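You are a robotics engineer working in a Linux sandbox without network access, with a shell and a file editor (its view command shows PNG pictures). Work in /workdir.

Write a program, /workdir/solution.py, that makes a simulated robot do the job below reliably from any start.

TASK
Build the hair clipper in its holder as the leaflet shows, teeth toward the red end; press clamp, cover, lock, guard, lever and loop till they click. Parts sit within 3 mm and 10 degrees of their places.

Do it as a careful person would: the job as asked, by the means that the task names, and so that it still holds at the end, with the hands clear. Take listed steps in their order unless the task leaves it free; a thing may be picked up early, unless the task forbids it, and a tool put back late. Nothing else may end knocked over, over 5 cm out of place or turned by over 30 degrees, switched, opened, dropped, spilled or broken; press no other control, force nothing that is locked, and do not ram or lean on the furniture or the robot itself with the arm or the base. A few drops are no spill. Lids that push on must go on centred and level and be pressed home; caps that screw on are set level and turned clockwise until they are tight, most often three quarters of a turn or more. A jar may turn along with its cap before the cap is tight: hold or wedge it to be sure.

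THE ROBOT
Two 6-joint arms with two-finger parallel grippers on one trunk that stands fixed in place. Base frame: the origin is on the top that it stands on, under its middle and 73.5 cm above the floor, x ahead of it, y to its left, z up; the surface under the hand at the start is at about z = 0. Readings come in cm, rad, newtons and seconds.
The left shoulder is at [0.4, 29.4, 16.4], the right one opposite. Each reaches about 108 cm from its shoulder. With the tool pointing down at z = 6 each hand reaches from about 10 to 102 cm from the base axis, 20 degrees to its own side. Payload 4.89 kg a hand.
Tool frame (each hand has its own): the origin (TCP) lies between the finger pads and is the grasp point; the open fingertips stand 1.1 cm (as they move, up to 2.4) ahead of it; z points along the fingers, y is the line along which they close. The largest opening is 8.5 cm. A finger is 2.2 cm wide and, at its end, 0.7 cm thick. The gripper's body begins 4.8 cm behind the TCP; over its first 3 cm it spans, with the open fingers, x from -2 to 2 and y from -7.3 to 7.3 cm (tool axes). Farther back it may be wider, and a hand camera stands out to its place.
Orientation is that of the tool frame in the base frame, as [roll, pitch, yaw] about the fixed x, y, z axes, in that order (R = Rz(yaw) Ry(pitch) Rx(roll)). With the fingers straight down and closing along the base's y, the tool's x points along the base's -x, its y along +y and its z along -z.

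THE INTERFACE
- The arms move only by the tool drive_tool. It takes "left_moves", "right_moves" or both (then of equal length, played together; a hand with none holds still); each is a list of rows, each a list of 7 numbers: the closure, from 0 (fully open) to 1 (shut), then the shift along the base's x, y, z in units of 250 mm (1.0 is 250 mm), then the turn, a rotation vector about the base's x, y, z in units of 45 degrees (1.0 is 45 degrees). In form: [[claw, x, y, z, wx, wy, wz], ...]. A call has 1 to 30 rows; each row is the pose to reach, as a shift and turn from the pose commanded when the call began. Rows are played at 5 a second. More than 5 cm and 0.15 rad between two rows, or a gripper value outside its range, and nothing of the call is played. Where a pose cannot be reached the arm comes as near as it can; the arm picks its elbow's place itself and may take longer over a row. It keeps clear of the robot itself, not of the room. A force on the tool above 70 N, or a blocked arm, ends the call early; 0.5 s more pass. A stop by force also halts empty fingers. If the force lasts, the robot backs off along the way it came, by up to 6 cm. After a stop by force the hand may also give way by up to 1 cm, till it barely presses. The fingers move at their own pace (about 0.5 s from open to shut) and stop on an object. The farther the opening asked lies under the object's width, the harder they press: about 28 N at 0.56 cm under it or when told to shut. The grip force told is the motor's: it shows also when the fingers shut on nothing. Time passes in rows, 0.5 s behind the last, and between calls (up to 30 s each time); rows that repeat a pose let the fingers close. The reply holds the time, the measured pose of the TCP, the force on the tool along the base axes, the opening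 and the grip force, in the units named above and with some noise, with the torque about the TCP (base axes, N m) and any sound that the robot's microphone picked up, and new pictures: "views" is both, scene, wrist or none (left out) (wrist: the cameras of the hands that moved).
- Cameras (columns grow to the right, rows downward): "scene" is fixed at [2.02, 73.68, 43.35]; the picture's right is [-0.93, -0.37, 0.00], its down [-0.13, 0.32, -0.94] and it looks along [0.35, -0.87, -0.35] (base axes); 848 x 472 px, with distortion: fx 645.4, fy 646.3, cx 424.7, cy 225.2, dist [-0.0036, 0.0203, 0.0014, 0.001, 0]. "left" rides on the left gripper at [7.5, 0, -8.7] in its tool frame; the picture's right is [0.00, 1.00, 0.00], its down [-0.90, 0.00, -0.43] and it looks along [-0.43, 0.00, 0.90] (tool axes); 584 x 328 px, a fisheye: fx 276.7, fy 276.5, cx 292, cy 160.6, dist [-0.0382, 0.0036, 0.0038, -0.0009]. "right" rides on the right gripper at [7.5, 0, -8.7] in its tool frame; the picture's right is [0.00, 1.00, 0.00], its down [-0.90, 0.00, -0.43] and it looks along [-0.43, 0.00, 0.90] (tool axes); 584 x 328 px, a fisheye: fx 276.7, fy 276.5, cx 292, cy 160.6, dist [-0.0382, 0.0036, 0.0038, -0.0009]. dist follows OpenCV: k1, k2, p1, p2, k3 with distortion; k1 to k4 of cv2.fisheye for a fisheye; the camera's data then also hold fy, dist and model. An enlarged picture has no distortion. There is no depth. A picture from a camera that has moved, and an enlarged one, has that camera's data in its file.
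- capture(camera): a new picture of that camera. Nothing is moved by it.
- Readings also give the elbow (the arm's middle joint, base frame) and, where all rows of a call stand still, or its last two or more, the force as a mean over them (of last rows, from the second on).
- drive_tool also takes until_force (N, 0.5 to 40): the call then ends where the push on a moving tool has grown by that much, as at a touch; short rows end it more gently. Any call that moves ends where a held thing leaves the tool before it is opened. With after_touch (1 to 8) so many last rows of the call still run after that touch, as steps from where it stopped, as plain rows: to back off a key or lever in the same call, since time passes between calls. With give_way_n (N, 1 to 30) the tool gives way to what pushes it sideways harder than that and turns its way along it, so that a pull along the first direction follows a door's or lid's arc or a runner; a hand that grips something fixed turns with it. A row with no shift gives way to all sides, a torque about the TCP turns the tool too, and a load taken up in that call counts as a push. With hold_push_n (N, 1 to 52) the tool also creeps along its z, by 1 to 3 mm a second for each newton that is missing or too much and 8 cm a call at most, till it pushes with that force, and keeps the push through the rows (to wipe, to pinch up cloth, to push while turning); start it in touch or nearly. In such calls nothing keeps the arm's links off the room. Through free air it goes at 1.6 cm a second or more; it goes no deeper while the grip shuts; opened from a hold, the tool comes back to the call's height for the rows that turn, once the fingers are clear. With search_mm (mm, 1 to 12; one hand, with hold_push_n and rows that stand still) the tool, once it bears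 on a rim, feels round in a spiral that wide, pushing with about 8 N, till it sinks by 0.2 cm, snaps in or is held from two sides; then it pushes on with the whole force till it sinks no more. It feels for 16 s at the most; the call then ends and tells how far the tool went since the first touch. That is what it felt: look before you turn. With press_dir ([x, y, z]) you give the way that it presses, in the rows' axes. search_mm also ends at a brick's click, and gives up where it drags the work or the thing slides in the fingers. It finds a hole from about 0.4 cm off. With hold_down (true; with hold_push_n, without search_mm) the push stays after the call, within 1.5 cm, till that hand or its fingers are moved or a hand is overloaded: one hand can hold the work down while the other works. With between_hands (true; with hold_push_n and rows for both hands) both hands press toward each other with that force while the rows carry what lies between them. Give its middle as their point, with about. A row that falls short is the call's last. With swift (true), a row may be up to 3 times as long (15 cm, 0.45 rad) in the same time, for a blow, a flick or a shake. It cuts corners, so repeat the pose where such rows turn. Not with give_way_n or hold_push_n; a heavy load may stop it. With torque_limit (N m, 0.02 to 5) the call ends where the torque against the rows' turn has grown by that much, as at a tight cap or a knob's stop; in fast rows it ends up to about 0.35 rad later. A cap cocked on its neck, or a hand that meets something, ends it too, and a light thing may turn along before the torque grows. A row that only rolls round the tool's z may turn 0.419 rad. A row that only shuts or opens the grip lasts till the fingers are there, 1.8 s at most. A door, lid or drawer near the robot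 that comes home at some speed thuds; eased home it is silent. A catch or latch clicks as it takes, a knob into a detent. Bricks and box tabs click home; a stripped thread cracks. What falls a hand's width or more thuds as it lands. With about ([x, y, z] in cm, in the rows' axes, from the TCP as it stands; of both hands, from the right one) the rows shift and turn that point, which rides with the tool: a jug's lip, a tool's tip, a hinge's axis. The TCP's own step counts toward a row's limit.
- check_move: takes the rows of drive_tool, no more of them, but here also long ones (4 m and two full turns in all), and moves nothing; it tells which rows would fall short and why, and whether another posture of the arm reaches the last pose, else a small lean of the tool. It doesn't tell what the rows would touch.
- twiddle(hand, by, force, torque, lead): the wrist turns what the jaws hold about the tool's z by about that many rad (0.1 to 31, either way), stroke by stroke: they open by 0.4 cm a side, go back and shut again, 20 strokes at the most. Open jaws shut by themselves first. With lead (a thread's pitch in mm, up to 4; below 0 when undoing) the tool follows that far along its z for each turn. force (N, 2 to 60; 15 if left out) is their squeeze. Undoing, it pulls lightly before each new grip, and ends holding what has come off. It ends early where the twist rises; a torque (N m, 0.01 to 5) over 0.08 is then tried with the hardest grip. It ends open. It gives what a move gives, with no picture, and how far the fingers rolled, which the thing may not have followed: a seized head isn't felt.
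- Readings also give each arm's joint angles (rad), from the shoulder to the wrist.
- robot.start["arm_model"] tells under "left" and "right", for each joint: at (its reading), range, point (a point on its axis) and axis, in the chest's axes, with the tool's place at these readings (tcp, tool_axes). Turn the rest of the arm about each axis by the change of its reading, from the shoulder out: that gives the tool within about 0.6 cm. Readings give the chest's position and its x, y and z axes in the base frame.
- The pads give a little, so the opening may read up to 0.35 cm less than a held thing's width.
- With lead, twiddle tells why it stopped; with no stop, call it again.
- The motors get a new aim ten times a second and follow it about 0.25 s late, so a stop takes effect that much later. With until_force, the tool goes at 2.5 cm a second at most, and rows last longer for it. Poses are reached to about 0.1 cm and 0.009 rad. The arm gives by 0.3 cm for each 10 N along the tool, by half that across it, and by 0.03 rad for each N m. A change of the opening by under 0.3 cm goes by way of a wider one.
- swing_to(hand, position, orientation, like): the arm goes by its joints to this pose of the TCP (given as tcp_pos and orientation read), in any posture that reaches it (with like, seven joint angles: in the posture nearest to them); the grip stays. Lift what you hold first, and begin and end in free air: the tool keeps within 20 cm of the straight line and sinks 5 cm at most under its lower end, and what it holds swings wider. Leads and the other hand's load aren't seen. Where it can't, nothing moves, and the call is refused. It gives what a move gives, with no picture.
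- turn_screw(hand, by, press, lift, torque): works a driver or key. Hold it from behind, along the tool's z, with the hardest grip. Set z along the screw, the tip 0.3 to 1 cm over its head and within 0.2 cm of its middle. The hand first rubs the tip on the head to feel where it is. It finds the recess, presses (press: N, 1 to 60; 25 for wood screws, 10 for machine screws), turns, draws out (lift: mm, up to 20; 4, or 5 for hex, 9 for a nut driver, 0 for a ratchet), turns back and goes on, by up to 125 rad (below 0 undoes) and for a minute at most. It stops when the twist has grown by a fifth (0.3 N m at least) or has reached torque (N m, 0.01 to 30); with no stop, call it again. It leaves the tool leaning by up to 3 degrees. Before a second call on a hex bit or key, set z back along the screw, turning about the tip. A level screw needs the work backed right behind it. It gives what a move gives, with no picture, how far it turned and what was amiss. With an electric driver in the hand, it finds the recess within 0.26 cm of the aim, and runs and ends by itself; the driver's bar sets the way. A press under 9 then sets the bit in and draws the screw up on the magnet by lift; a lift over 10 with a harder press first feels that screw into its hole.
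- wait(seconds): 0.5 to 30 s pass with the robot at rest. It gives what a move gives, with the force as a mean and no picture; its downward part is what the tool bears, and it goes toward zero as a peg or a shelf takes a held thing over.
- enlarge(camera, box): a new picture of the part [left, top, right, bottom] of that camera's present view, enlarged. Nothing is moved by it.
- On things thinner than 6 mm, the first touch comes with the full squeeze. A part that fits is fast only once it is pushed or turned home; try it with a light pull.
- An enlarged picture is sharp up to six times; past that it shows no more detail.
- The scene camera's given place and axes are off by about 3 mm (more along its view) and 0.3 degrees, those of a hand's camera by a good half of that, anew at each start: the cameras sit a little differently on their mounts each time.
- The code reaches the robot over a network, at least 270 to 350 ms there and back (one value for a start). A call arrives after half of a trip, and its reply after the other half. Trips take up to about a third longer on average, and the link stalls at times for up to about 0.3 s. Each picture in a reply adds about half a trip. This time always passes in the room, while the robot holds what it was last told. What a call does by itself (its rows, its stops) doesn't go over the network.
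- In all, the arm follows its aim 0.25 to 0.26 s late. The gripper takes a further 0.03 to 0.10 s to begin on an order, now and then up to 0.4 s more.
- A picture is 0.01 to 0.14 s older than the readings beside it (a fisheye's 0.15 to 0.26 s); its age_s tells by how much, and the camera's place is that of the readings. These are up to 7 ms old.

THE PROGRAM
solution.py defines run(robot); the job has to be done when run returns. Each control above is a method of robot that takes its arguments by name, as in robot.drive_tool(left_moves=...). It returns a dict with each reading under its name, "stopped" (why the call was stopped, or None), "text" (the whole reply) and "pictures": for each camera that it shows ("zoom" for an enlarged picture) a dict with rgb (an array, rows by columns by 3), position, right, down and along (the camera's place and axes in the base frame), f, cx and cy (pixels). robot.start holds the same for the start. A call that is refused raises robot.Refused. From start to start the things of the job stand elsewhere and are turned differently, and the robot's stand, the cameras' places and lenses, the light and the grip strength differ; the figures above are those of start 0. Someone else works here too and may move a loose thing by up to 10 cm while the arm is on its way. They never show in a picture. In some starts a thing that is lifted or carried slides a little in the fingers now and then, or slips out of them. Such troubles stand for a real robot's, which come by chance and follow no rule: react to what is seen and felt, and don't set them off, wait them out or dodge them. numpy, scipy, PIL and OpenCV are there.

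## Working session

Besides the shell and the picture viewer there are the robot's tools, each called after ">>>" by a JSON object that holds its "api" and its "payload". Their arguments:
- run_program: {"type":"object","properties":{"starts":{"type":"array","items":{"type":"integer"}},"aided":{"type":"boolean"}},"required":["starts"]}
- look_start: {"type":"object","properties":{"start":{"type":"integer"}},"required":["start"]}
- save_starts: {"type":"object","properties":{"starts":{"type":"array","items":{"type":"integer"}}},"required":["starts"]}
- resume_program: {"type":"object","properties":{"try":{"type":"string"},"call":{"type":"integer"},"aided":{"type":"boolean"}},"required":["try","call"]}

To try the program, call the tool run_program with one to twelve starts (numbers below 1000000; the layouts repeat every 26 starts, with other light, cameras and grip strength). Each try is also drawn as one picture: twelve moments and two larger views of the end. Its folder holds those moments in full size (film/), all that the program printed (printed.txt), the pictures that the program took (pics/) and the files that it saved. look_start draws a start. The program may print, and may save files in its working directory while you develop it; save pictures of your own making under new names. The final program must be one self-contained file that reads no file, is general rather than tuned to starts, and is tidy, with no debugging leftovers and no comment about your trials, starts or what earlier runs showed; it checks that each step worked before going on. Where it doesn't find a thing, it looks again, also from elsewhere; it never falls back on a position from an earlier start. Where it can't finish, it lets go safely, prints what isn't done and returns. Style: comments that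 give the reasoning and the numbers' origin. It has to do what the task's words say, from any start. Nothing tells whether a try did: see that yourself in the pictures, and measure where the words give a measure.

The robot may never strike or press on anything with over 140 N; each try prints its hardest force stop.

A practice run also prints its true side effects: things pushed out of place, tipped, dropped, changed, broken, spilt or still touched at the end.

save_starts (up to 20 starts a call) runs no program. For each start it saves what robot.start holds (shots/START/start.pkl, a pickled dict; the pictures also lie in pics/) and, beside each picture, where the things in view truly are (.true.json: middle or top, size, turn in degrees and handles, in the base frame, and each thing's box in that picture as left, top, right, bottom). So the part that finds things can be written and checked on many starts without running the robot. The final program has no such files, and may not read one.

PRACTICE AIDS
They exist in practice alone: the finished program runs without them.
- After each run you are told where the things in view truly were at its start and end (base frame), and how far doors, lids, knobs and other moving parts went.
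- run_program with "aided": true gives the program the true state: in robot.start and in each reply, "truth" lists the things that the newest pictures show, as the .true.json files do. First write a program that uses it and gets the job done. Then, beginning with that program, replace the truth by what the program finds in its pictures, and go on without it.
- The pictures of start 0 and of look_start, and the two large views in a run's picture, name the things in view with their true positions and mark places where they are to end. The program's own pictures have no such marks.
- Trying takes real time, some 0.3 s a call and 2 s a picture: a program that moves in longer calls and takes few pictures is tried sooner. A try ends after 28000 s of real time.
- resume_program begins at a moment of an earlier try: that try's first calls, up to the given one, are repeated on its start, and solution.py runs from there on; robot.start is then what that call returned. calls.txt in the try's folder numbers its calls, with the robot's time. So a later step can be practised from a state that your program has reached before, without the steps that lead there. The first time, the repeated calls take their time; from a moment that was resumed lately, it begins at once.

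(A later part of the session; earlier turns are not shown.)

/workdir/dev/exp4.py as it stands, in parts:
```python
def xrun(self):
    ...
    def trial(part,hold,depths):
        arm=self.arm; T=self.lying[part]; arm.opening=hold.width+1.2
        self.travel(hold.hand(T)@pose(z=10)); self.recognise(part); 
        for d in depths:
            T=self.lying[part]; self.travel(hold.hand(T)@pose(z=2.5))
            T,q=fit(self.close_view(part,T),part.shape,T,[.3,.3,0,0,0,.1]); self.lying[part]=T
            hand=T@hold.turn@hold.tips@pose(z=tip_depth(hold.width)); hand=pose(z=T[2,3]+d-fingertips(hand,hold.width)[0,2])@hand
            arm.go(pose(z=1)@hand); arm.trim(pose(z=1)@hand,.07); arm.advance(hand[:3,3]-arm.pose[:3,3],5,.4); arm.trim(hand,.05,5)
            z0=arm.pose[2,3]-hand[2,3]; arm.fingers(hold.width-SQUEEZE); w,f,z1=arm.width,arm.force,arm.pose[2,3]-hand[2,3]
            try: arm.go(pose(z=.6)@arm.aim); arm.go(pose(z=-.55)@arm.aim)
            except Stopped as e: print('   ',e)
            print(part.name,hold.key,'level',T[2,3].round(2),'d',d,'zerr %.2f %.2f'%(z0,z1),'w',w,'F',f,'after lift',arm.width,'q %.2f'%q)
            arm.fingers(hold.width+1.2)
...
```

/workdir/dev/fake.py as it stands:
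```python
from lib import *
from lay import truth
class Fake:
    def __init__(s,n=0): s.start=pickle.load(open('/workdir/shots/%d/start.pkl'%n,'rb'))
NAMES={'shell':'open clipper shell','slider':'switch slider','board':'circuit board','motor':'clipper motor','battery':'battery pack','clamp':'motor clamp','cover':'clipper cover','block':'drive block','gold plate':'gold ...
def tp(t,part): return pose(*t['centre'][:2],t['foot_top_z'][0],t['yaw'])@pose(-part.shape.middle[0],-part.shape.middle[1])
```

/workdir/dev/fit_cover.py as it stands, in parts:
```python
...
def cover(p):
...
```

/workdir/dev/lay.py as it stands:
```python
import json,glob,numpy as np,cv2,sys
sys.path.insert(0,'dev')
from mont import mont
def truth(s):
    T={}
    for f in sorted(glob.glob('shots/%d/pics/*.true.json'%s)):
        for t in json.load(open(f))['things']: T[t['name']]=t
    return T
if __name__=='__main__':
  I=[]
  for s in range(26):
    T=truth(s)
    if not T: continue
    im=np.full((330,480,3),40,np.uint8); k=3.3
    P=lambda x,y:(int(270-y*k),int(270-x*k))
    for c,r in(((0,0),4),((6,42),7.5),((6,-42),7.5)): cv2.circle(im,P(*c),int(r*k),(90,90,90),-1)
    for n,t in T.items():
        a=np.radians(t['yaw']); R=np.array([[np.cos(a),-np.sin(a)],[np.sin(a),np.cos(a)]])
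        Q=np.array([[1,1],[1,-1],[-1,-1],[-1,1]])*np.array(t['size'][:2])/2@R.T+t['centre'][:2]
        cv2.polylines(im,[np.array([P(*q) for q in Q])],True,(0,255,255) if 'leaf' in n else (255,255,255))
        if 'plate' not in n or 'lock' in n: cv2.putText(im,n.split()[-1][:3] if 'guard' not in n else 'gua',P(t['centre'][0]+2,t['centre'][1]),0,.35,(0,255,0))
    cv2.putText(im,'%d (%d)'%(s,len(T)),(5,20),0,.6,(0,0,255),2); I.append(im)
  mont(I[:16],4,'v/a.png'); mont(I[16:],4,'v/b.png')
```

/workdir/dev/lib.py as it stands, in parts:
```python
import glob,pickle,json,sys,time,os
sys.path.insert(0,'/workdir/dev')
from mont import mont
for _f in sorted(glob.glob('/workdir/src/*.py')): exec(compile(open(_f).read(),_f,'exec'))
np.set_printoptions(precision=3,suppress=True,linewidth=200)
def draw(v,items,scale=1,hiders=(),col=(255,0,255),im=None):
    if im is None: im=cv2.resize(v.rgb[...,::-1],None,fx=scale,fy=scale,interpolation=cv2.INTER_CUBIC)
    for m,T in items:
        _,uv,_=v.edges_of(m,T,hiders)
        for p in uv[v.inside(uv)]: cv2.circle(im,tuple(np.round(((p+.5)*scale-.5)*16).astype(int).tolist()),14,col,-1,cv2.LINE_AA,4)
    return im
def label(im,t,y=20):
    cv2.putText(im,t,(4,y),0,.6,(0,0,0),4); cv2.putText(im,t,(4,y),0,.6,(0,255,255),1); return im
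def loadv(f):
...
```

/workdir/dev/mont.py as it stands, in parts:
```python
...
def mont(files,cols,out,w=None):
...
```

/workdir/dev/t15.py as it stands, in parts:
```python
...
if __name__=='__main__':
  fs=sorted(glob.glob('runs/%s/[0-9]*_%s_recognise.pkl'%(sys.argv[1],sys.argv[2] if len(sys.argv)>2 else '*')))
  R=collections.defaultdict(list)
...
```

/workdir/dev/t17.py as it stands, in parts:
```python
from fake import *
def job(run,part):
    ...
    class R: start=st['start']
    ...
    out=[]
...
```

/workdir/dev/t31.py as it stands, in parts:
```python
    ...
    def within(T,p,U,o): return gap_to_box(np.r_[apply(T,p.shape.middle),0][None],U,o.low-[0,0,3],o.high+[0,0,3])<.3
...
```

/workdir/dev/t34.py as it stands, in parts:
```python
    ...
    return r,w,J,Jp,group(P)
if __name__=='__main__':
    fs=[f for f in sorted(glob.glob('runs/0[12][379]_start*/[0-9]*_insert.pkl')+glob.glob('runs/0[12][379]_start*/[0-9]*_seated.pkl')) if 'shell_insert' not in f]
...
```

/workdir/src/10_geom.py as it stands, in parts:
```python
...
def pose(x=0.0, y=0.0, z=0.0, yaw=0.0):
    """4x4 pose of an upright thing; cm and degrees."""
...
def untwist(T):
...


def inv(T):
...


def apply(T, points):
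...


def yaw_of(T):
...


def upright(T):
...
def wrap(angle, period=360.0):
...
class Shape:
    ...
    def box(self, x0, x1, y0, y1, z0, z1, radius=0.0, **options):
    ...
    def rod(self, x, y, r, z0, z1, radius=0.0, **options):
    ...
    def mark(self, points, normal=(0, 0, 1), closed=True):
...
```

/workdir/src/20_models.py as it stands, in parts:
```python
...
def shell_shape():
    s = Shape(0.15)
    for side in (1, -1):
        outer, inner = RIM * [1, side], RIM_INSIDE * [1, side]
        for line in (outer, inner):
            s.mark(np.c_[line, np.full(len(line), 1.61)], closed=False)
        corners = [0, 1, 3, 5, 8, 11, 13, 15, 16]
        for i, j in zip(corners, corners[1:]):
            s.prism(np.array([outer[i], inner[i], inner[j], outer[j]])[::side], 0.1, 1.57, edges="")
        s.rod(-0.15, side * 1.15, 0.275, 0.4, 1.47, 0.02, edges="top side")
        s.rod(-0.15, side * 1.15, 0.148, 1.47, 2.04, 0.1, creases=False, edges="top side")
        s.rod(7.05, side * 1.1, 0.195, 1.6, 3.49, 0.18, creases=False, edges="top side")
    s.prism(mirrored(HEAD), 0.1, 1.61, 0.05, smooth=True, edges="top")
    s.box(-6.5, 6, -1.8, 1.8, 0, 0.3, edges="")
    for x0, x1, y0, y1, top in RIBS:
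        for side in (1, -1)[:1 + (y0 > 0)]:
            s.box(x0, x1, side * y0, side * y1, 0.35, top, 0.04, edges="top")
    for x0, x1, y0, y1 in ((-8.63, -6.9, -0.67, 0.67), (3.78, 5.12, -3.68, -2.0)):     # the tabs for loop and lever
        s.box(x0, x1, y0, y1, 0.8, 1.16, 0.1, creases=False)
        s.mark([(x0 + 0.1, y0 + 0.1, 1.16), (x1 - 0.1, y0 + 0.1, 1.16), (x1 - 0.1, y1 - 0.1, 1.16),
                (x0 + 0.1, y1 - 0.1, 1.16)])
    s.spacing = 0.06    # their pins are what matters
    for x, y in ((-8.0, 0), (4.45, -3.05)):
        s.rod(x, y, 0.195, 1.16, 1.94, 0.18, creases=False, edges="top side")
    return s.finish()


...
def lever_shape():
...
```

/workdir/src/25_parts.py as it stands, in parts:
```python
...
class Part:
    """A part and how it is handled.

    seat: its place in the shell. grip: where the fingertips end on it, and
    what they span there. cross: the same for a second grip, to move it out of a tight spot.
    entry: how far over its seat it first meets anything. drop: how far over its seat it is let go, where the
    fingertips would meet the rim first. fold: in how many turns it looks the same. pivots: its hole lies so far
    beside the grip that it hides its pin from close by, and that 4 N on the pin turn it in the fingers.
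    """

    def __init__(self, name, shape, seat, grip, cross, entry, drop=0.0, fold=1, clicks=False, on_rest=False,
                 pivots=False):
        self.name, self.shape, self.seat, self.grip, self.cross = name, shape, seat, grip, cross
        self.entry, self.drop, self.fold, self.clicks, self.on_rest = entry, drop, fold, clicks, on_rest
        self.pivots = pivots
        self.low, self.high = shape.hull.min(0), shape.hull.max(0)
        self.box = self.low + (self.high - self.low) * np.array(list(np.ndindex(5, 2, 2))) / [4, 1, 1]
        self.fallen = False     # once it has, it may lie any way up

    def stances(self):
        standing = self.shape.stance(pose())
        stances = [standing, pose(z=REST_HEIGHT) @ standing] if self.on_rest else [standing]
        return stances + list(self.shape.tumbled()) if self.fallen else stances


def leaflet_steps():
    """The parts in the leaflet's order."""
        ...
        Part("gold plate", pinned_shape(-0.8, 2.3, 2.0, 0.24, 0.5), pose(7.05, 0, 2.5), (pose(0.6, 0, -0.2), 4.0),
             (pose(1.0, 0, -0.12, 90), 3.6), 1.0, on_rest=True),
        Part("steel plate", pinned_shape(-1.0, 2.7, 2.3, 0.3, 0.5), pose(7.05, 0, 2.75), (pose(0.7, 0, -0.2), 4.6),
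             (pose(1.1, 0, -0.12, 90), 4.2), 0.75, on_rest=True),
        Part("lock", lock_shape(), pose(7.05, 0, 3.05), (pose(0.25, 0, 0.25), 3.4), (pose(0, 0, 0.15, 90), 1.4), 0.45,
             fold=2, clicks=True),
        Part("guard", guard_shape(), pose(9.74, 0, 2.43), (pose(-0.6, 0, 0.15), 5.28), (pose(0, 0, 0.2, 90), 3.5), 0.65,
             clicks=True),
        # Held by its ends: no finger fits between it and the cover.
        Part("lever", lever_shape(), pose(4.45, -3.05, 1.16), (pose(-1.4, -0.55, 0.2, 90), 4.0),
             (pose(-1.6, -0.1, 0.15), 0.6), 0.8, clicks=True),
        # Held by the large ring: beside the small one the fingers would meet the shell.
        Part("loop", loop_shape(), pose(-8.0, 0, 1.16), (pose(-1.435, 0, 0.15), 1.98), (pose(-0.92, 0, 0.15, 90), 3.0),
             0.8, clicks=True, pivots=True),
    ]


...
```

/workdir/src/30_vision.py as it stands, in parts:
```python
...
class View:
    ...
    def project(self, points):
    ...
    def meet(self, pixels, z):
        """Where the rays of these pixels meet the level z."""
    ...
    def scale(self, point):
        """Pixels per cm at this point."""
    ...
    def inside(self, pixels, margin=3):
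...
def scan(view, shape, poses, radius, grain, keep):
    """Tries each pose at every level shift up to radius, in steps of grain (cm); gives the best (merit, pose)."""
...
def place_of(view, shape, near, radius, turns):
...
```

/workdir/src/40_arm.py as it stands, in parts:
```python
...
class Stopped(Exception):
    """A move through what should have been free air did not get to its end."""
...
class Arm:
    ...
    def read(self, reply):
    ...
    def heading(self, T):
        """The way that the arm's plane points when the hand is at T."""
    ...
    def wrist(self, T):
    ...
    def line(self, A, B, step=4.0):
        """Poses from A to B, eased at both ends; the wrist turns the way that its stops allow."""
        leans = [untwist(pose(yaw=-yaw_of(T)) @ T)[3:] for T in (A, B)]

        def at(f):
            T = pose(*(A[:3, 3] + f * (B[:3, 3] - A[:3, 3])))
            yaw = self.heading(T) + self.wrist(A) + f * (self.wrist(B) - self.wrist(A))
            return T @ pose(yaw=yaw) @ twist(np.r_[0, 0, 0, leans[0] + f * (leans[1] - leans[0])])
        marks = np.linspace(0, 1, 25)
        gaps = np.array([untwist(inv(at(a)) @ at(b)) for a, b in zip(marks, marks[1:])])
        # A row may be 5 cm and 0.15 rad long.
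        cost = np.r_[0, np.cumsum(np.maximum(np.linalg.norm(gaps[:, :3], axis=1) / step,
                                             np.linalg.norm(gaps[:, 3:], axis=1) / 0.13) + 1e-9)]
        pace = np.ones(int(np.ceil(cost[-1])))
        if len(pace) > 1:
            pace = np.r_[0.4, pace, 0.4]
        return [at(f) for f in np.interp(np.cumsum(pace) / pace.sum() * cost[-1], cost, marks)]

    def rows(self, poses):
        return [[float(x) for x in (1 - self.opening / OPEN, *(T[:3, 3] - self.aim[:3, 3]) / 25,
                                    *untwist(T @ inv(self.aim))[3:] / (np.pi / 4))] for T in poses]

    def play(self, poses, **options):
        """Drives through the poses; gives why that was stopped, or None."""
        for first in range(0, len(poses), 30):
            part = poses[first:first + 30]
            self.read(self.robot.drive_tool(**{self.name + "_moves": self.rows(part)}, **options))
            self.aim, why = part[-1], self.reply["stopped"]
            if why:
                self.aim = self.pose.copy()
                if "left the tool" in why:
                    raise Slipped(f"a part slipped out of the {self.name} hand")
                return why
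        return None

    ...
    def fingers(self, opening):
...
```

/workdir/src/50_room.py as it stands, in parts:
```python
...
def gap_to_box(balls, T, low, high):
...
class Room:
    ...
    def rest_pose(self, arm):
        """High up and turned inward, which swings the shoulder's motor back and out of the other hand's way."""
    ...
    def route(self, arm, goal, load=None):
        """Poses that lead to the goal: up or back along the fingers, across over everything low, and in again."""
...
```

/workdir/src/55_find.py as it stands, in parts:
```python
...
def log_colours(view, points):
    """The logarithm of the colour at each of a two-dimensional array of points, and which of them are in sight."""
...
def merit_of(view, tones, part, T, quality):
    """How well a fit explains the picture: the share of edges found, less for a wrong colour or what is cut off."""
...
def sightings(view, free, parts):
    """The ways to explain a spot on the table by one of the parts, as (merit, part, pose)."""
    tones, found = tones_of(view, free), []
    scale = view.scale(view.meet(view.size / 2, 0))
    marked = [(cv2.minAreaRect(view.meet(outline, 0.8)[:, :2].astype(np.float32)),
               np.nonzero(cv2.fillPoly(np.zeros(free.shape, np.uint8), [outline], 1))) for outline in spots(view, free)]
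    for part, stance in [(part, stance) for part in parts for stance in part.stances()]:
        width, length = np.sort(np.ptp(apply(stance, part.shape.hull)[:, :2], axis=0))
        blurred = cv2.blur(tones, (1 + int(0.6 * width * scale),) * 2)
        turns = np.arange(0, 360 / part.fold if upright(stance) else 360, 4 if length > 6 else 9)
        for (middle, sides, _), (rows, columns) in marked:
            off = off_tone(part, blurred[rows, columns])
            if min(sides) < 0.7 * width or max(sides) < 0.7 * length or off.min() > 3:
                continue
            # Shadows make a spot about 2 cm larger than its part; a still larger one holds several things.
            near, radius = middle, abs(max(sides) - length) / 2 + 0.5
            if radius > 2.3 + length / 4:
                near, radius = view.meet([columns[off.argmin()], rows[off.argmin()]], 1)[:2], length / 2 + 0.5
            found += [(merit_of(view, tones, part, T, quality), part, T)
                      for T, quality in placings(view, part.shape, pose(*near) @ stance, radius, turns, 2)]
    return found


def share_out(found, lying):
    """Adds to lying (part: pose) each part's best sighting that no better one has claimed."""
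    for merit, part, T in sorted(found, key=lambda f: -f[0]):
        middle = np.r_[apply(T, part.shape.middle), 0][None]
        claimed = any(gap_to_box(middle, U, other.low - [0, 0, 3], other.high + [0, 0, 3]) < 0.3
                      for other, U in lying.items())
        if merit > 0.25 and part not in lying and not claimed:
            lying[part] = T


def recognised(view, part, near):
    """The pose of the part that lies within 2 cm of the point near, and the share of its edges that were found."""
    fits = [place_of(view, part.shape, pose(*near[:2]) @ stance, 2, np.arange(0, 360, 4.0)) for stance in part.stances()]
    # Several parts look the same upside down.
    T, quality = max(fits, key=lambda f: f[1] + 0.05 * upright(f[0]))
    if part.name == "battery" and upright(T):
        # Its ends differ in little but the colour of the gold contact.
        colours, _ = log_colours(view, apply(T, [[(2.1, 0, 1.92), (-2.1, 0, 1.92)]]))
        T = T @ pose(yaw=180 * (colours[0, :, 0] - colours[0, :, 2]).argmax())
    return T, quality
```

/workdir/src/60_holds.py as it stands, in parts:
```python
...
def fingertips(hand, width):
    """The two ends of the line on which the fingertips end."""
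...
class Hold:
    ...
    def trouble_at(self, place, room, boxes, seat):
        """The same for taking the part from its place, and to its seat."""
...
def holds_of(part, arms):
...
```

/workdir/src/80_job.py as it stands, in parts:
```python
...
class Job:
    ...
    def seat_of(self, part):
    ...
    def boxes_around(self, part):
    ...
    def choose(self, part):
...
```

```bash
cd /workdir && cat > dev/t35.py <<'E'
from t17 import *
j,p=job('023_start18','loop'); v=loadv(sorted(glob.glob('runs/023_start18/*loop_recognise.pkl'))[-1]); T=[T for n,T,q in sorted(v.d['items'],key=lambda i:i[2])][-1]
j.lying[p]=T; j.holds=holds_of(p,j.arms); j.arm=j.arms[0]; h=j.choose(p); print(h.key,h.cost,h.trouble_at(T,j.room,j.boxes_around(p),j.seat_of(p)))
L,R=j.arms; L.aim=v.d['hand']; R.aim=j.room.rest_pose(R)
def show(arm,goal):
    way=j.room.route(arm,goal); P=[arm.aim]
    for g in way: P+=arm.line(P[-1],g); print('goal',g[:3,3],yaw_of(g),arm.wrist(g),arm.heading(g))
    P=P[1:]+P[-1:]
    for k in range(0,len(P),30):
        R=np.array([[0]*7]+arm.rows(P[k:k+30])); d=np.diff(R,axis=0); Q=[arm.aim]+P[k:k+30]
        print(len(d),(np.linalg.norm(d[:,1:4],axis=1)*25).round(1),(np.linalg.norm(d[:,4:],axis=1)*np.pi/4).round(2),np.round([np.linalg.norm(untwist(inv(A)@B)[3:]) for A,B in zip(Q,Q[1:])],2)); arm.aim=P[k:k+30][-1]
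if h.arm is R:
    show(L,j.room.rest_pose(L)); show(R,h.hand(T)@pose(z=10))
else:
    hand=h.hand(T); above=pose(z=apply(T,p.shape.hull)[:,2].max()+.3-fingertips(hand,h.width)[:,2].min()); L.opening=h.width+1.2; show(L,above@hand@pose(z=1.2))
E
python3 dev/t35.py; sed -n '338,350p' runs/023_start18/calls.txt; ls runs/023_start18
```

```text
('left', True, 0, -30) 27.0 2.5999979539947233
goal [18.793 42.782  4.832] -151.91405919689376 114.58677398523429 93.49916681787197
7 [1.  2.8 2.3 0.5 0.8 0.4 0. ] [0.04 0.07 0.05 0.13 0.05 0.04 0.  ] [0.04 0.07 0.05 0.13 0.05 0.04 0.  ]
338 695.9 s drive_tool
339 697.2 s drive_tool
340 697.5 s enlarge
341 704.6 s drive_tool
342 711.9 s drive_tool
343 714.8 s drive_tool
344 715.2 s enlarge
345 723.3 s drive_tool
346 726.2 s drive_tool
001_-_survey.jpg
001_-_survey.pkl
002_-_sight.jpg
002_-_sight.pkl
003_-_sight.jpg
003_-_sight.pkl
004_-_sight.jpg
004_-_sight.pkl
005_-_sight.jpg
005_-_sight.pkl
006_-_calibrate.jpg
006_-_calibrate.pkl
007_-_calibrate.jpg
007_-_calibrate.pkl
008_-_calibrate.jpg
008_-_calibrate.pkl
009_-_calibrate.jpg
009_-_calibrate.pkl
010_-_survey.jpg
010_-_survey.pkl
011_-_sight.jpg
011_-_sight.pkl
012_-_sight.jpg
012_-_sight.pkl
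013_-_sight.jpg
013_-_sight.pkl
014_-_sight.jpg
014_-_sight.pkl
015_-_calibrate.jpg
015_-_calibrate.pkl
016_-_calibrate.jpg
016_-_calibrate.pkl
017_-_calibrate.jpg
017_-_calibrate.pkl
018_-_calibrate.jpg
018_-_calibrate.pkl
019_shell_recognise.jpg
019_shell_recognise.pkl
020_shell_grasp.jpg
020_shell_grasp.pkl
021_shell_grasp.jpg
021_shell_grasp.pkl
022_shell_insert.jpg
022_shell_insert.pkl
023_shell_seated.jpg
023_shell_seated.pkl
024_slider_recognise.jpg
024_slider_recognise.pkl
025_slider_grasp.jpg
025_slider_grasp.pkl
026_slider_grasp.jpg
026_slider_grasp.pkl
027_slider_insert.jpg
027_slider_insert.pkl
028_slider_seated.jpg
028_slider_seated.pkl
029_board_recognise.jpg
029_board_recognise.pkl
030_board_grasp.jpg
030_board_grasp.pkl
031_board_grasp.jpg
031_board_grasp.pkl
032_board_insert.jpg
032_board_insert.pkl
033_board_seated.jpg
033_board_seated.pkl
034_motor_recognise.jpg
034_motor_recognise.pkl
035_motor_grasp.jpg
035_motor_grasp.pkl
036_motor_grasp.jpg
036_motor_grasp.pkl
037_motor_insert.jpg
037_motor_insert.pkl
038_motor_seated.jpg
038_motor_seated.pkl
039_battery_recognise.jpg
039_battery_recognise.pkl
040_battery_grasp.jpg
040_battery_grasp.pkl
041_battery_grasp.jpg
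041_battery_grasp.pkl
042_battery_insert.jpg
042_battery_insert.pkl
043_battery_seated.jpg
043_battery_seated.pkl
044_clamp_recognise.jpg
044_clamp_recognise.pkl
045_clamp_grasp.jpg
045_clamp_grasp.pkl
046_clamp_grasp.jpg
046_clamp_grasp.pkl
047_clamp_insert.jpg
047_clamp_insert.pkl
048_clamp_seated.jpg
048_clamp_seated.pkl
049_cover_recognise.jpg
049_cover_recognise.pkl
050_cover_grasp.jpg
050_cover_grasp.pkl
051_cover_grasp.jpg
051_cover_grasp.pkl
052_cover_insert.jpg
052_cover_insert.pkl
053_cover_seated.jpg
053_cover_seated.pkl
054_block_recognise.jpg
054_block_recognise.pkl
055_block_grasp.jpg
055_block_grasp.pkl
056_block_grasp.jpg
056_block_grasp.pkl
057_block_insert.jpg
057_block_insert.pkl
058_block_seated.jpg
058_block_seated.pkl
059_gold-plate_recognise.jpg
059_gold-plate_recognise.pkl
060_gold-plate_grasp.jpg
060_gold-plate_grasp.pkl
061_gold-plate_grasp.jpg
061_gold-plate_grasp.pkl
062_gold-plate_insert.jpg
062_gold-plate_insert.pkl
063_gold-plate_seated.jpg
063_gold-plate_seated.pkl
064_steel-plate_recognise.jpg
064_steel-plate_recognise.pkl
065_steel-plate_grasp.jpg
065_steel-plate_grasp.pkl
066_steel-plate_grasp.jpg
066_steel-plate_grasp.pkl
067_steel-plate_insert.jpg
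067_steel-plate_insert.pkl
068_steel-plate_seated.jpg
068_steel-plate_seated.pkl
069_lock_recognise.jpg
069_lock_recognise.pkl
070_lock_grasp.jpg
070_lock_grasp.pkl
071_lock_grasp.jpg
071_lock_grasp.pkl
072_lock_insert.jpg
072_lock_insert.pkl
073_lock_seated.jpg
073_lock_seated.pkl
074_guard_recognise.jpg
074_guard_recognise.pkl
075_guard_grasp.jpg
075_guard_grasp.pkl
076_guard_grasp.jpg
076_guard_grasp.pkl
077_guard_insert.jpg
077_guard_insert.pkl
078_guard_seated.jpg
078_guard_seated.pkl
079_lever_recognise.jpg
079_lever_recognise.pkl
080_lever_grasp.jpg
080_lever_grasp.pkl
081_lever_recognise.jpg
081_lever_recognise.pkl
082_lever_sight.jpg
082_lever_sight.pkl
083_lever_recognise.jpg
083_lever_recognise.pkl
084_lever_grasp.jpg
084_lever_grasp.pkl
085_lever_grasp.jpg
085_lever_grasp.pkl
086_lever_insert.jpg
086_lever_insert.pkl
087_lever_seated.jpg
087_lever_seated.pkl
088_loop_recognise.jpg
088_loop_recognise.pkl
calls.txt
film
film.png
log.txt
pics
printed.txt
solution.py
state_battery.pkl
state_block.pkl
state_board.pkl
state_clamp.pkl
state_cover.pkl
state_gold-plate.pkl
state_guard.pkl
state_lever.pkl
state_lock.pkl
state_loop.pkl
state_motor.pkl
state_shell.pkl
state_slider.pkl
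state_steel-plate.pkl
```

```bash
cd /workdir && sed -i "s/j.arm=j.arms\[0\]; h=j.choose(p);/j.arm=j.arms[0]; h=[h for h in j.holds if h.key==eval(sys.argv[1])][0];/" dev/t35.py && python3 dev/t35.py "('right',False,0,-30)"; python3 dev/t35.py "('left',False,180,0)";python3 dev/t35.py "('left',False,0,0)"
```

```text
('right', False, 0, -30) 26.0 3.94793730006381
goal [22.44  45.06  17.722] -151.14739773977 145.05214228580104 63.80045997442896
goal [14.91 14.14 67.  ] -45.0 0.0 -44.99999999999999
goal [14.91 14.14 67.  ] -45.0 0.0 -44.99999999999999
30 [0.9 2.3 2.3 0.9 0.9 2.2 2.1 1.9 1.8 1.7 1.7 1.5 1.5 1.5 1.4 1.4 1.4 1.4 1.4 1.4 1.4 1.4 1.4 1.4 1.4 1.5 1.5 1.5 1.6 1.6] [0.   0.   0.   0.   0.05 0.12 0.13 0.12 0.12 0.12 0.13 0.12 0.13 0.12 0.12 0.13 0.12 0.13 0.12 0.13 0.13 0.13 0.12 0.13 0.13 0.13 0.13 0.13 0.13 6.16] [0.   0.   0.   0.   0.05 0.12 0.13 0.12 0.12 0.12 0.13 0.12 0.13 0.12 0.12 0.13 0.12 0.12 0.12 0.12 0.12 0.12 0.12 0.13 0.12 0.13 0.12 0.12 0.13 0.12]
13 [1.6 1.7 1.7 1.8 1.8 1.8 1.9 1.9 2.  2.  0.8 0.  0. ] [0.12 0.13 0.12 0.12 0.13 0.12 0.12 0.12 0.12 0.12 0.05 0.   0.  ] [0.12 0.13 0.12 0.12 0.13 0.12 0.12 0.12 0.12 0.12 0.05 0.   0.  ]
goal [ 14.91 -14.14  67.  ] 45.0 0.0 44.99999999999999
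goal [30.    12.    47.715] 52.93107906027954 0.0 52.93107906027953
goal [30.374 17.602 47.715] 118.08594080310627 62.338491368453646 55.747449434652616
goal [20.447 36.203 11.197] 118.08594080310627 48.25336797864054 69.83257282446573
30 [0.  1.5 3.7 3.7 3.7 3.7 3.7 3.7 3.7 3.7 3.7 1.5 0.2 0.5 0.5 0.5 0.5 0.5 0.5 0.5 0.5 0.5 0.5 0.2 1.4 3.6 3.6 3.6 3.6 3.6] [0.   0.01 0.02 0.02 0.02 0.01 0.01 0.01 0.01 0.01 0.01 0.   0.05 0.12 0.12 0.12 0.12 0.12 0.12 0.12 0.12 0.12 0.12 0.05 0.   0.   0.   0.   0.   0.  ] [0.   0.01 0.02 0.02 0.02 0.01 0.01 0.01 0.01 0.01 0.01 0.   0.05 0.12 0.12 0.12 0.12 0.12 0.12 0.12 0.12 0.12 0.12 0.05 0.   0.   0.   0.   0.   0.  ]
8 [3.6 3.6 3.6 3.6 3.6 3.6 1.4 0. ] [0. 0. 0. 0. 0. 0. 0. 0.] [0. 0. 0. 0. 0. 0. 0. 0.]
('left', False, 180, 0) True inf
goal [22.44  45.06  32.722] -151.14739773977 145.05214228580104 63.80045997442896
goal [17.59  41.557 32.5  ] -61.91405919689375 -149.7250289977653 87.81096980087155
goal [17.59  41.557  4.822] -61.91405919689375 -149.7250289977653 87.81096980087155
30 [1.3 3.2 3.2 3.2 3.2 3.2 3.2 1.3 0.1 0.2 0.2 0.2 0.2 0.2 0.2 0.2 0.2 0.2 0.2 0.2 0.2 0.2 0.2 0.2 0.2 0.2 0.2 0.2 0.2 0.2] [0.   0.   0.   0.   0.   0.   0.   0.   0.05 0.13 0.13 0.13 0.13 0.13 0.13 0.13 0.13 0.13 0.13 0.13 0.13 0.13 0.13 0.13 0.13 0.13 0.13 0.13 0.13 0.13] [0.   0.   0.   0.   0.   0.   0.   0.   0.05 0.13 0.13 0.13 0.13 0.13 0.13 0.13 0.13 0.13 0.13 0.13 0.13 0.13 0.13 0.13 0.13 0.13 0.13 0.13 0.13 0.13]
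27 [0.3 0.2 0.1 0.1 0.1 0.1 0.1 0.1 0.1 0.1 0.1 0.1 0.1 0.1 0.1 0.1 0.1 1.4 3.5 3.5 3.5 3.5 3.5 3.5 3.5 1.4 0. ] [0.06 0.18 0.13 0.13 0.13 0.13 0.13 0.13 0.13 0.13 0.13 0.13 0.13 0.13 0.13 0.13 0.05 0.   0.   0.   0.   0.   0.   0.   0.   0.   0.  ] [0.06 0.18 0.13 0.13 0.13 0.13 0.13 0.13 0.13 0.13 0.13 0.13 0.13 0.13 0.13 0.13 0.05 0.   0.   0.   0.   0.   0.   0.   0.   0.   0.  ]
('left', False, 0, 0) False inf
goal [22.44  45.06  32.722] -151.14739773977 145.05214228580104 63.80045997442896
goal [17.59  41.557 32.5  ] 118.08594080310625 30.274971002234707 87.81096980087155
goal [17.59  41.557  4.822] 118.08594080310625 30.274971002234707 87.81096980087155
30 [1.3 3.2 3.2 3.2 3.2 3.2 3.2 1.3 0.2 0.4 0.4 0.4 0.4 0.4 0.5 0.6 0.8 0.3 0.3 0.3 0.3 0.3 0.3 0.1 1.4 3.5 3.5 3.5 3.5 3.5] [0.   0.   0.   0.   0.   0.   0.   0.   0.05 0.12 0.12 0.12 0.12 0.12 0.12 0.12 0.08 0.12 0.12 0.12 0.12 0.12 0.12 0.05 0.   0.   0.   0.   0.   0.  ] [0.   0.   0.   0.   0.   0.   0.   0.   0.05 0.12 0.12 0.12 0.12 0.12 0.12 0.12 0.08 0.12 0.12 0.12 0.12 0.12 0.12 0.05 0.   0.   0.   0.   0.   0.  ]
4 [3.5 3.5 1.4 0. ] [0. 0. 0. 0.] [0. 0. 0. 0.]
```

```bash
cd /workdir && python3 - <<'E'
def sub(f,a,b):
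    s=open(f).read(); assert s.count(a)==1,(f,a,s.count(a)); open(f,'w').write(s.replace(a,b))
sub('src/20_models.py','''        s.box(x0, x1, y0, y1, 0.8, 1.16, 0.1, creases=False)
        s.mark([(x0 + 0.1, y0 + 0.1, 1.16), (x1 - 0.1, y0 + 0.1, 1.16), (x1 - 0.1, y1 - 0.1, 1.16),
                (x0 + 0.1, y1 - 0.1, 1.16)])
''','''        s.box(x0, x1, y0, y1, 0.82, 1.21, 0.1, creases=False)
        s.mark([(x0 + 0.1, y0 + 0.1, 1.21), (x1 - 0.1, y0 + 0.1, 1.21), (x1 - 0.1, y1 - 0.1, 1.21),
                (x0 + 0.1, y1 - 0.1, 1.21)])
''')
sub('src/20_models.py','s.rod(x, y, 0.195, 1.16, 1.94, 0.18','s.rod(x, y, 0.195, 1.21, 1.94, 0.18')
sub('src/25_parts.py','''        # Held by its ends: no finger fits between it and the cover.
        Part("lever", lever_shape(), pose(4.45, -3.05, 1.16), (pose(-1.4, -0.55, 0.2, 90), 4.0),
             (pose(-1.6, -0.1, 0.15), 0.6), 0.8, clicks=True),''','''        # Held by its ends and at the fingers' very edge, so that they pass the ribs on the cover's side.
        Part("lever", lever_shape(), pose(4.45, -3.05, 1.21), (pose(-1.4, -0.75, 0.2, 90), 4.0),
             (pose(-1.6, -0.1, 0.15), 0.6), 0.75, clicks=True, on_tab=True),''')
sub('src/25_parts.py','''pose(-8.0, 0, 1.16), (pose(-1.435, 0, 0.15), 1.98), (pose(-0.92, 0, 0.15, 90), 3.0),
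             0.8, clicks=True, pivots=True),''','''pose(-8.0, 0, 1.21), (pose(-1.435, 0, 0.15), 1.98), (pose(-0.92, 0, 0.15, 90), 3.0),
             0.75, clicks=True, on_tab=True),''')
sub('src/25_parts.py','''fold: in how many turns it looks the same. pivots: its hole lies so far
    beside the grip that it hides its pin from close by, and that 4 N on the pin turn it in the fingers.''','''fold: in how many turns it looks the same. on_tab: its pin stands on a
    tab beside the shell, where a few newtons tip the clipper.''')
sub('src/25_parts.py','pivots=False','on_tab=False')
sub('src/25_parts.py','self.pivots = pivots','self.on_tab = on_tab')
# line
s=open('src/40_arm.py').read()
a=s.index('        marks = np.linspace(0, 1, 25)'); b=s.index('    def rows(self')
s=s[:a]+'''
        def steps(a, b):
            """A row may turn by 0.15 rad, and near the arm's base the heading changes fast."""
            if np.linalg.norm(untwist(inv(at(a)) @ at(b))[3:]) < 0.145:
                return [at(b)]
            return steps(a, (a + b) / 2) + steps((a + b) / 2, b)
        turn = np.r_[leans[1] - leans[0], np.radians(self.heading(B) + self.wrist(B) - self.heading(A) - self.wrist(A))]
        pace = np.ones(1 + int(max(np.linalg.norm((B - A)[:3, 3]) / step, np.linalg.norm(turn) / 0.12)))
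        if len(pace) > 1:
            pace = np.r_[0.4, pace, 0.4]
        marks = np.r_[0, np.cumsum(pace) / pace.sum()]
        return [T for a, b in zip(marks, marks[1:]) for T in steps(a, b)]

'''+s[b:]
open('src/40_arm.py','w').write(s)
sub('src/40_arm.py','''            self.read(self.robot.drive_tool(**{self.name + "_moves": self.rows(part)}, **options))
''','''            try:
                self.read(self.robot.drive_tool(**{self.name + "_moves": self.rows(part)}, **options))
            except self.robot.Refused as refusal:
                raise Stopped(f"the {self.name} arm refused a move: {refusal}") from refusal
''')
# finding
sub('src/55_find.py','''            near, radius = middle, abs(max(sides) - length) / 2 + 0.5
            if radius > 2.3 + length / 4:
                near, radius = view.meet([columns[off.argmin()], rows[off.argmin()]], 1)[:2], length / 2 + 0.5
            found += [(merit_of(view, tones, part, T, quality), part, T)''','''            near, radius, trust = middle, abs(max(sides) - length) / 2 + 0.5, 1.0
            if radius > 2.3 + length / 4:
                near, radius, trust = view.meet([columns[off.argmin()], rows[off.argmin()]], 1)[:2], length / 2 + 0.5, 0.8
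            found += [(trust * merit_of(view, tones, part, T, quality), part, T)''')
sub('src/55_find.py','''    for merit, part, T in sorted(found, key=lambda f: -f[0]):
        middle = np.r_[apply(T, part.shape.middle), 0][None]
        claimed = any(gap_to_box(middle, U, other.low - [0, 0, 3], other.high + [0, 0, 3]) < 0.3
                      for other, U in lying.items())
        if merit > 0.25 and part not in lying and not claimed:
            lying[part] = T
''','''    def within(part, T, other, U):
        middle = np.r_[apply(T, part.shape.middle), 0][None]
        return gap_to_box(middle, U, other.low - [0, 0, 3], other.high + [0, 0, 3]) < 0.3
    # Chance fits a small part more easily than a large one.
    for merit, part, T in sorted(found, key=lambda f: -f[0] - 0.02 * f[1].shape.reach):
        if merit > 0.25 and part not in lying and \\
                not any(within(part, T, *other) or within(*other, part, T) for other in lying.items()):
            lying[part] = T
''')
sub('src/55_find.py','''    T, quality = max(fits, key=lambda f: f[1] + 0.05 * upright(f[0]))
''','''    T, quality = max(fits, key=lambda f: f[1] + 0.05 * upright(f[0]))
    # Turned end for end, a part with many like edges can crowd its true pose out of the scan.
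    T, quality = max((T, quality), place_of(view, part.shape, T, 0.7, (177, 180, 183)), key=lambda f: f[1])
''')
E
cat > dev/t36.py <<'E'
from fake import *
import multiprocessing as mp
P={p.name.replace(' ','-'):p for p in leaflet_steps()}
def one(f):
    p=P[f.split('/')[-1].split('_')[1]]; v=loadv(f); t=v.d['truth'].get(NAMES[p.name])
    if t is None or t['tilt']>2 or t['foot_top_z'][0]>2: return None
    if not v.inside(v.project(apply(tp(t,p),p.shape.hull))).all(): return None
    T,q=recognised(v,p,np.array(t['centre'])+[.3,-.3,0]); e=(apply(T,p.shape.middle)-t['centre'])[:2]; a=wrap(yaw_of(T)-t['yaw'],360/p.fold)
    return f,p.name,q,np.abs(e).max(),a
if __name__=='__main__':
    R=[r for r in mp.Pool(2).map(one,sorted(glob.glob('runs/%s/[0-9]*_%s_recognise.pkl'%tuple(sys.argv[1:3])))) if r]; print(len(R))
    for r in R:
        if r[2]<.5 or r[3]>.2 or abs(r[4])>4: print(r[0],np.round(r[2:],2))
E
time python3 dev/t36.py '0[12][379]_start*' '*'; python3 dev/t35.py "('left',False,180,0)" | tail -2
```

```text
325
runs/019_start11/040_motor_recognise.pkl [  0.56   0.23 179.95]
runs/019_start13/074_guard_recognise.pkl [0.47 0.28 0.12]
runs/023_start17/115_lever_recognise.pkl [0.51 0.53 0.7 ]
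runs/023_start17/117_lever_recognise.pkl [0.5  0.62 0.46]
runs/023_start17/118_lever_recognise.pkl [0.49 0.45 0.37]
runs/023_start17/120_lever_recognise.pkl [0.5  0.62 0.31]
runs/023_start17/121_lever_recognise.pkl [ 0.48  0.5  -0.32]
runs/023_start17/123_lever_recognise.pkl [ 0.46  0.6  -0.33]
runs/023_start17/124_lever_recognise.pkl [0.46 0.54 0.41]
runs/023_start17/126_lever_recognise.pkl [ 0.59  0.63 -0.43]
runs/023_start17/127_lever_recognise.pkl [0.53 0.51 0.49]
runs/023_start17/128_lever_recognise.pkl [0.65 0.59 0.55]
runs/023_start17/130_lever_recognise.pkl [ 0.39  1.09 -0.74]
runs/023_start17/132_lever_recognise.pkl [ 0.36  1.05 -0.43]
runs/023_start17/134_lever_recognise.pkl [0.38 1.01 0.96]
runs/023_start17/136_lever_recognise.pkl [0.39 1.06 0.32]
runs/023_start17/138_lever_recognise.pkl [0.38 1.09 1.43]
runs/023_start17/140_lever_recognise.pkl [ 0.39  1.07 -0.48]
runs/023_start17/142_lever_recognise.pkl [ 0.38  1.02 -2.22]
runs/023_start17/144_lever_recognise.pkl [ 0.35  1.02 -1.47]
runs/023_start17/146_lever_recognise.pkl [0.35 1.05 0.8 ]
runs/023_start17/148_lever_recognise.pkl [0.39 1.04 0.33]
runs/023_start17/150_lever_recognise.pkl [ 0.4   1.02 -1.04]
runs/023_start17/152_lever_recognise.pkl [ 0.4   1.04 -1.35]
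runs/023_start17/154_lever_recognise.pkl [ 0.36  1.04 -1.36]
runs/023_start17/156_lever_recognise.pkl [ 0.38  1.05 -0.34]
30 [1.3 3.2 3.2 3.2 3.2 3.2 3.2 1.3 0.1 0.1 0.1 0.1 0.1 0.1 0.1 0.1 0.1 0.1 0.1 0.1 0.1 0.1 0.1 0.1 0.1 0.1 0.1 0.1 0.1 0.1] [0.   0.   0.   0.   0.   0.   0.   0.   0.05 0.12 0.12 0.12 0.12 0.12 0.12 0.12 0.12 0.12 0.12 0.12 0.12 0.11 0.11 0.11 0.11 0.11 0.11 0.11 0.11 0.1 ] [0.   0.   0.   0.   0.   0.   0.   0.   0.05 0.12 0.12 0.12 0.12 0.12 0.12 0.12 0.12 0.12 0.12 0.12 0.12 0.11 0.11 0.11 0.11 0.11 0.11 0.11 0.11 0.1 ]
30 [0.1 0.1 0.1 0.1 0.1 0.1 0.1 0.1 0.1 0.1 0.1 0.1 0.1 0.1 0.1 0.1 0.1 0.1 0.1 0.1 1.4 3.5 3.5 3.5 3.5 3.5 3.5 3.5 1.4 0. ] [0.1  0.09 0.08 0.06 0.05 0.13 0.13 0.13 0.13 0.13 0.13 0.13 0.13 0.13 0.13 0.13 0.13 0.13 0.13 0.05 0.   0.   0.   0.   0.   0.   0.   0.   0.   0.  ] [0.1  0.09 0.08 0.06 0.05 0.13 0.13 0.13 0.13 0.13 0.13 0.13 0.13 0.13 0.13 0.13 0.13 0.13 0.13 0.05 0.   0.   0.   0.   0.   0.   0.   0.   0.   0.  ]
real	2m2.893s
user	3m37.672s
sys	0m2.576s
```

```bash
cd /workdir && cat > dev/t37.py <<'E'
from fake import *
P={p.name.replace(' ','-'):p for p in leaflet_steps()}; name=sys.argv[1]; p=P[name]; ims=[]
for f in sorted(glob.glob('runs/0[12][379]_start*/[0-9]*_%s_recognise.pkl'%name)):
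    v=loadv(f); t=v.d['truth'][NAMES[p.name]]; T0=tp(t,p)
    if t['tilt']>2 or not v.inside(v.project(apply(T0,p.shape.hull))).all(): continue
    (T,q),(F,qf)=(place_of(v,p.shape,T0,.7,a+np.array([-3,0,3])) for a in(0,180))
    c=v.project(apply(T0,p.shape.middle)); r=int(v.scale(T0[:3,3])*(p.shape.reach+.5)); k=320/(2*r)
    im=cv2.warpAffine(cv2.resize(v.rgb[...,::-1],None,fx=k,fy=k),np.c_[np.eye(2),-(c-r)*k],(320,320)); 
    x=''
    if name=='motor':
        cs=[log_colours(v,np.array([apply(U,[(x,y,1.8) for y in(-.5,-.25,0,.25,.5)]) for x in(-1.15,-.6,.6,1.15)]))[0].mean(1) for U in(T,F)]
        x=[np.round([c[0,1]-c[1,1],c[3,1]-c[2,1]],2) for c in cs],[np.round((c[:,0]-c[:,2])[[0,3]],2) for c in cs]
    print(f[5:],'%.2f %.2f'%(q,qf),x); ims.append(label(im,'%s %.2f %.2f'%(f[14:16],q,qf)))
mont(ims,6,'v/a.png')
E
python3 dev/t37.py motor
```

```text
017_start1/034_motor_recognise.pkl 0.66 0.48 ([array([ 0.51, -0.03], dtype=float32), array([-0.03,  0.51], dtype=float32)], [array([-0.  , -0.08], dtype=float32), array([-0.08, -0.  ], dtype=float32)])
017_start2/034_motor_recognise.pkl 0.84 0.60 ([array([ 0.89, -0.03], dtype=float32), array([-0.03,  0.89], dtype=float32)], [array([-0.04, -0.11], dtype=float32), array([-0.11, -0.04], dtype=float32)])
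017_start2/037_motor_recognise.pkl 0.81 0.56 ([array([0.48, 0.03], dtype=float32), array([0.03, 0.48], dtype=float32)], [array([-0.  , -0.15], dtype=float32), array([-0.15, -0.  ], dtype=float32)])
017_start3/038_motor_recognise.pkl 0.80 0.55 ([array([0.68, 0.06], dtype=float32), array([0.06, 0.68], dtype=float32)], [array([-0.05, -0.15], dtype=float32), array([-0.15, -0.05], dtype=float32)])
017_start4/034_motor_recognise.pkl 0.76 0.32 ([array([0., 0.], dtype=float32), array([-0., -0.], dtype=float32)], [array([-0.02, -0.02], dtype=float32), array([-0.02, -0.02], dtype=float32)])
019_start10/038_motor_recognise.pkl 0.76 0.58 ([array([0.48, 0.06], dtype=float32), array([0.06, 0.49], dtype=float32)], [array([0.14, 0.08], dtype=float32), array([0.08, 0.14], dtype=float32)])
019_start11/040_motor_recognise.pkl 0.76 0.56 ([array([-0.  , -0.04], dtype=float32), array([-0.04, -0.  ], dtype=float32)], [array([-0.  , -0.01], dtype=float32), array([-0.01, -0.  ], dtype=float32)])
019_start11/042_motor_recognise.pkl 0.75 0.57 ([array([ 0., -0.], dtype=float32), array([-0.,  0.], dtype=float32)], [array([-0.,  0.], dtype=float32), array([ 0., -0.], dtype=float32)])
019_start11/045_motor_recognise.pkl 0.82 0.58 ([array([0.12, 0.03], dtype=float32), array([0.03, 0.12], dtype=float32)], [array([ 0.  , -0.03], dtype=float32), array([-0.03,  0.  ], dtype=float32)])
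019_start12/034_motor_recognise.pkl 0.86 0.62 ([array([0.88, 0.09], dtype=float32), array([0.09, 0.88], dtype=float32)], [array([ 0.  , -0.01], dtype=float32), array([-0.01,  0.  ], dtype=float32)])
019_start13/034_motor_recognise.pkl 0.81 0.35 ([array([0.5 , 0.07], dtype=float32), array([0.06, 0.49], dtype=float32)], [array([0.01, 0.03], dtype=float32), array([0.02, 0.02], dtype=float32)])
019_start14/034_motor_recognise.pkl 0.75 0.54 ([array([0.75, 0.03], dtype=float32), array([0.03, 0.75], dtype=float32)], [array([0.02, 0.01], dtype=float32), array([0.01, 0.02], dtype=float32)])
019_start14/035_motor_recognise.pkl 0.82 0.59 ([array([ 0.5 , -0.01], dtype=float32), array([-0.01,  0.5 ], dtype=float32)], [array([0.02, 0.02], dtype=float32), array([0.02, 0.02], dtype=float32)])
019_start14/036_motor_recognise.pkl 0.81 0.59 ([array([ 0.51, -0.02], dtype=float32), array([-0.02,  0.51], dtype=float32)], [array([0.01, 0.02], dtype=float32), array([0.02, 0.01], dtype=float32)])
019_start14/039_motor_recognise.pkl 0.72 0.49 ([array([ 0.39, -0.02], dtype=float32), array([-0.02,  0.39], dtype=float32)], [array([0.02, 0.  ], dtype=float32), array([0.  , 0.02], dtype=float32)])
019_start15/034_motor_recognise.pkl 0.75 0.41 ([array([0.21, 0.02], dtype=float32), array([-0.52, -0.01], dtype=float32)], [array([-0.12, -0.21], dtype=float32), array([-0.09, -0.2 ], dtype=float32)])
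019_start16/042_motor_recognise.pkl 0.76 0.57 ([array([-0.  , -0.01], dtype=float32), array([-0.01, -0.  ], dtype=float32)], [array([-0.02, -0.02], dtype=float32), array([-0.02, -0.02], dtype=float32)])
019_start5/034_motor_recognise.pkl 0.80 0.57 ([array([0.43, 0.04], dtype=float32), array([0.04, 0.43], dtype=float32)], [array([ 0.04, -0.08], dtype=float32), array([-0.08,  0.04], dtype=float32)])
019_start6/034_motor_recognise.pkl 0.82 0.60 ([array([0.66, 0.01], dtype=float32), array([0.01, 0.66], dtype=float32)], [array([ 0.02, -0.13], dtype=float32), array([-0.13,  0.02], dtype=float32)])
019_start7/036_motor_recognise.pkl 0.85 0.61 ([array([ 0.35, -0.  ], dtype=float32), array([-0.  ,  0.35], dtype=float32)], [array([ 0.  , -0.05], dtype=float32), array([-0.05,  0.  ], dtype=float32)])
019_start8/034_motor_recognise.pkl 0.76 0.54 ([array([0.42, 0.03], dtype=float32), array([0.03, 0.42], dtype=float32)], [array([-0.  , -0.04], dtype=float32), array([-0.04, -0.  ], dtype=float32)])
019_start9/036_motor_recognise.pkl 0.80 0.57 ([array([0.75, 0.04], dtype=float32), array([0.04, 0.74], dtype=float32)], [array([-0.07, -0.03], dtype=float32), array([-0.03, -0.08], dtype=float32)])
023_start17/061_motor_recognise.pkl 0.63 0.43 ([array([0.31, 0.01], dtype=float32), array([0.01, 0.31], dtype=float32)], [array([-0.  , -0.02], dtype=float32), array([-0.02, -0.  ], dtype=float32)])
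023_start18/034_motor_recognise.pkl 0.75 0.53 ([array([0.67, 0.02], dtype=float32), array([0.02, 0.67], dtype=float32)], [array([0.04, 0.05], dtype=float32), array([0.05, 0.04], dtype=float32)])
023_start19/038_motor_recognise.pkl 0.84 0.60 ([array([0.62, 0.04], dtype=float32), array([0.04, 0.62], dtype=float32)], [array([0.  , 0.04], dtype=float32), array([0.04, 0.  ], dtype=float32)])
023_start19/042_motor_recognise.pkl 0.82 0.62 ([array([ 0.01, -0.  ], dtype=float32), array([-0.,  0.], dtype=float32)], [array([-0.07, -0.07], dtype=float32), array([-0.07, -0.07], dtype=float32)])
023_start20/034_motor_recognise.pkl 0.88 0.65 ([array([0.69, 0.01], dtype=float32), array([0.01, 0.69], dtype=float32)], [array([0.03, 0.05], dtype=float32), array([0.05, 0.03], dtype=float32)])
```

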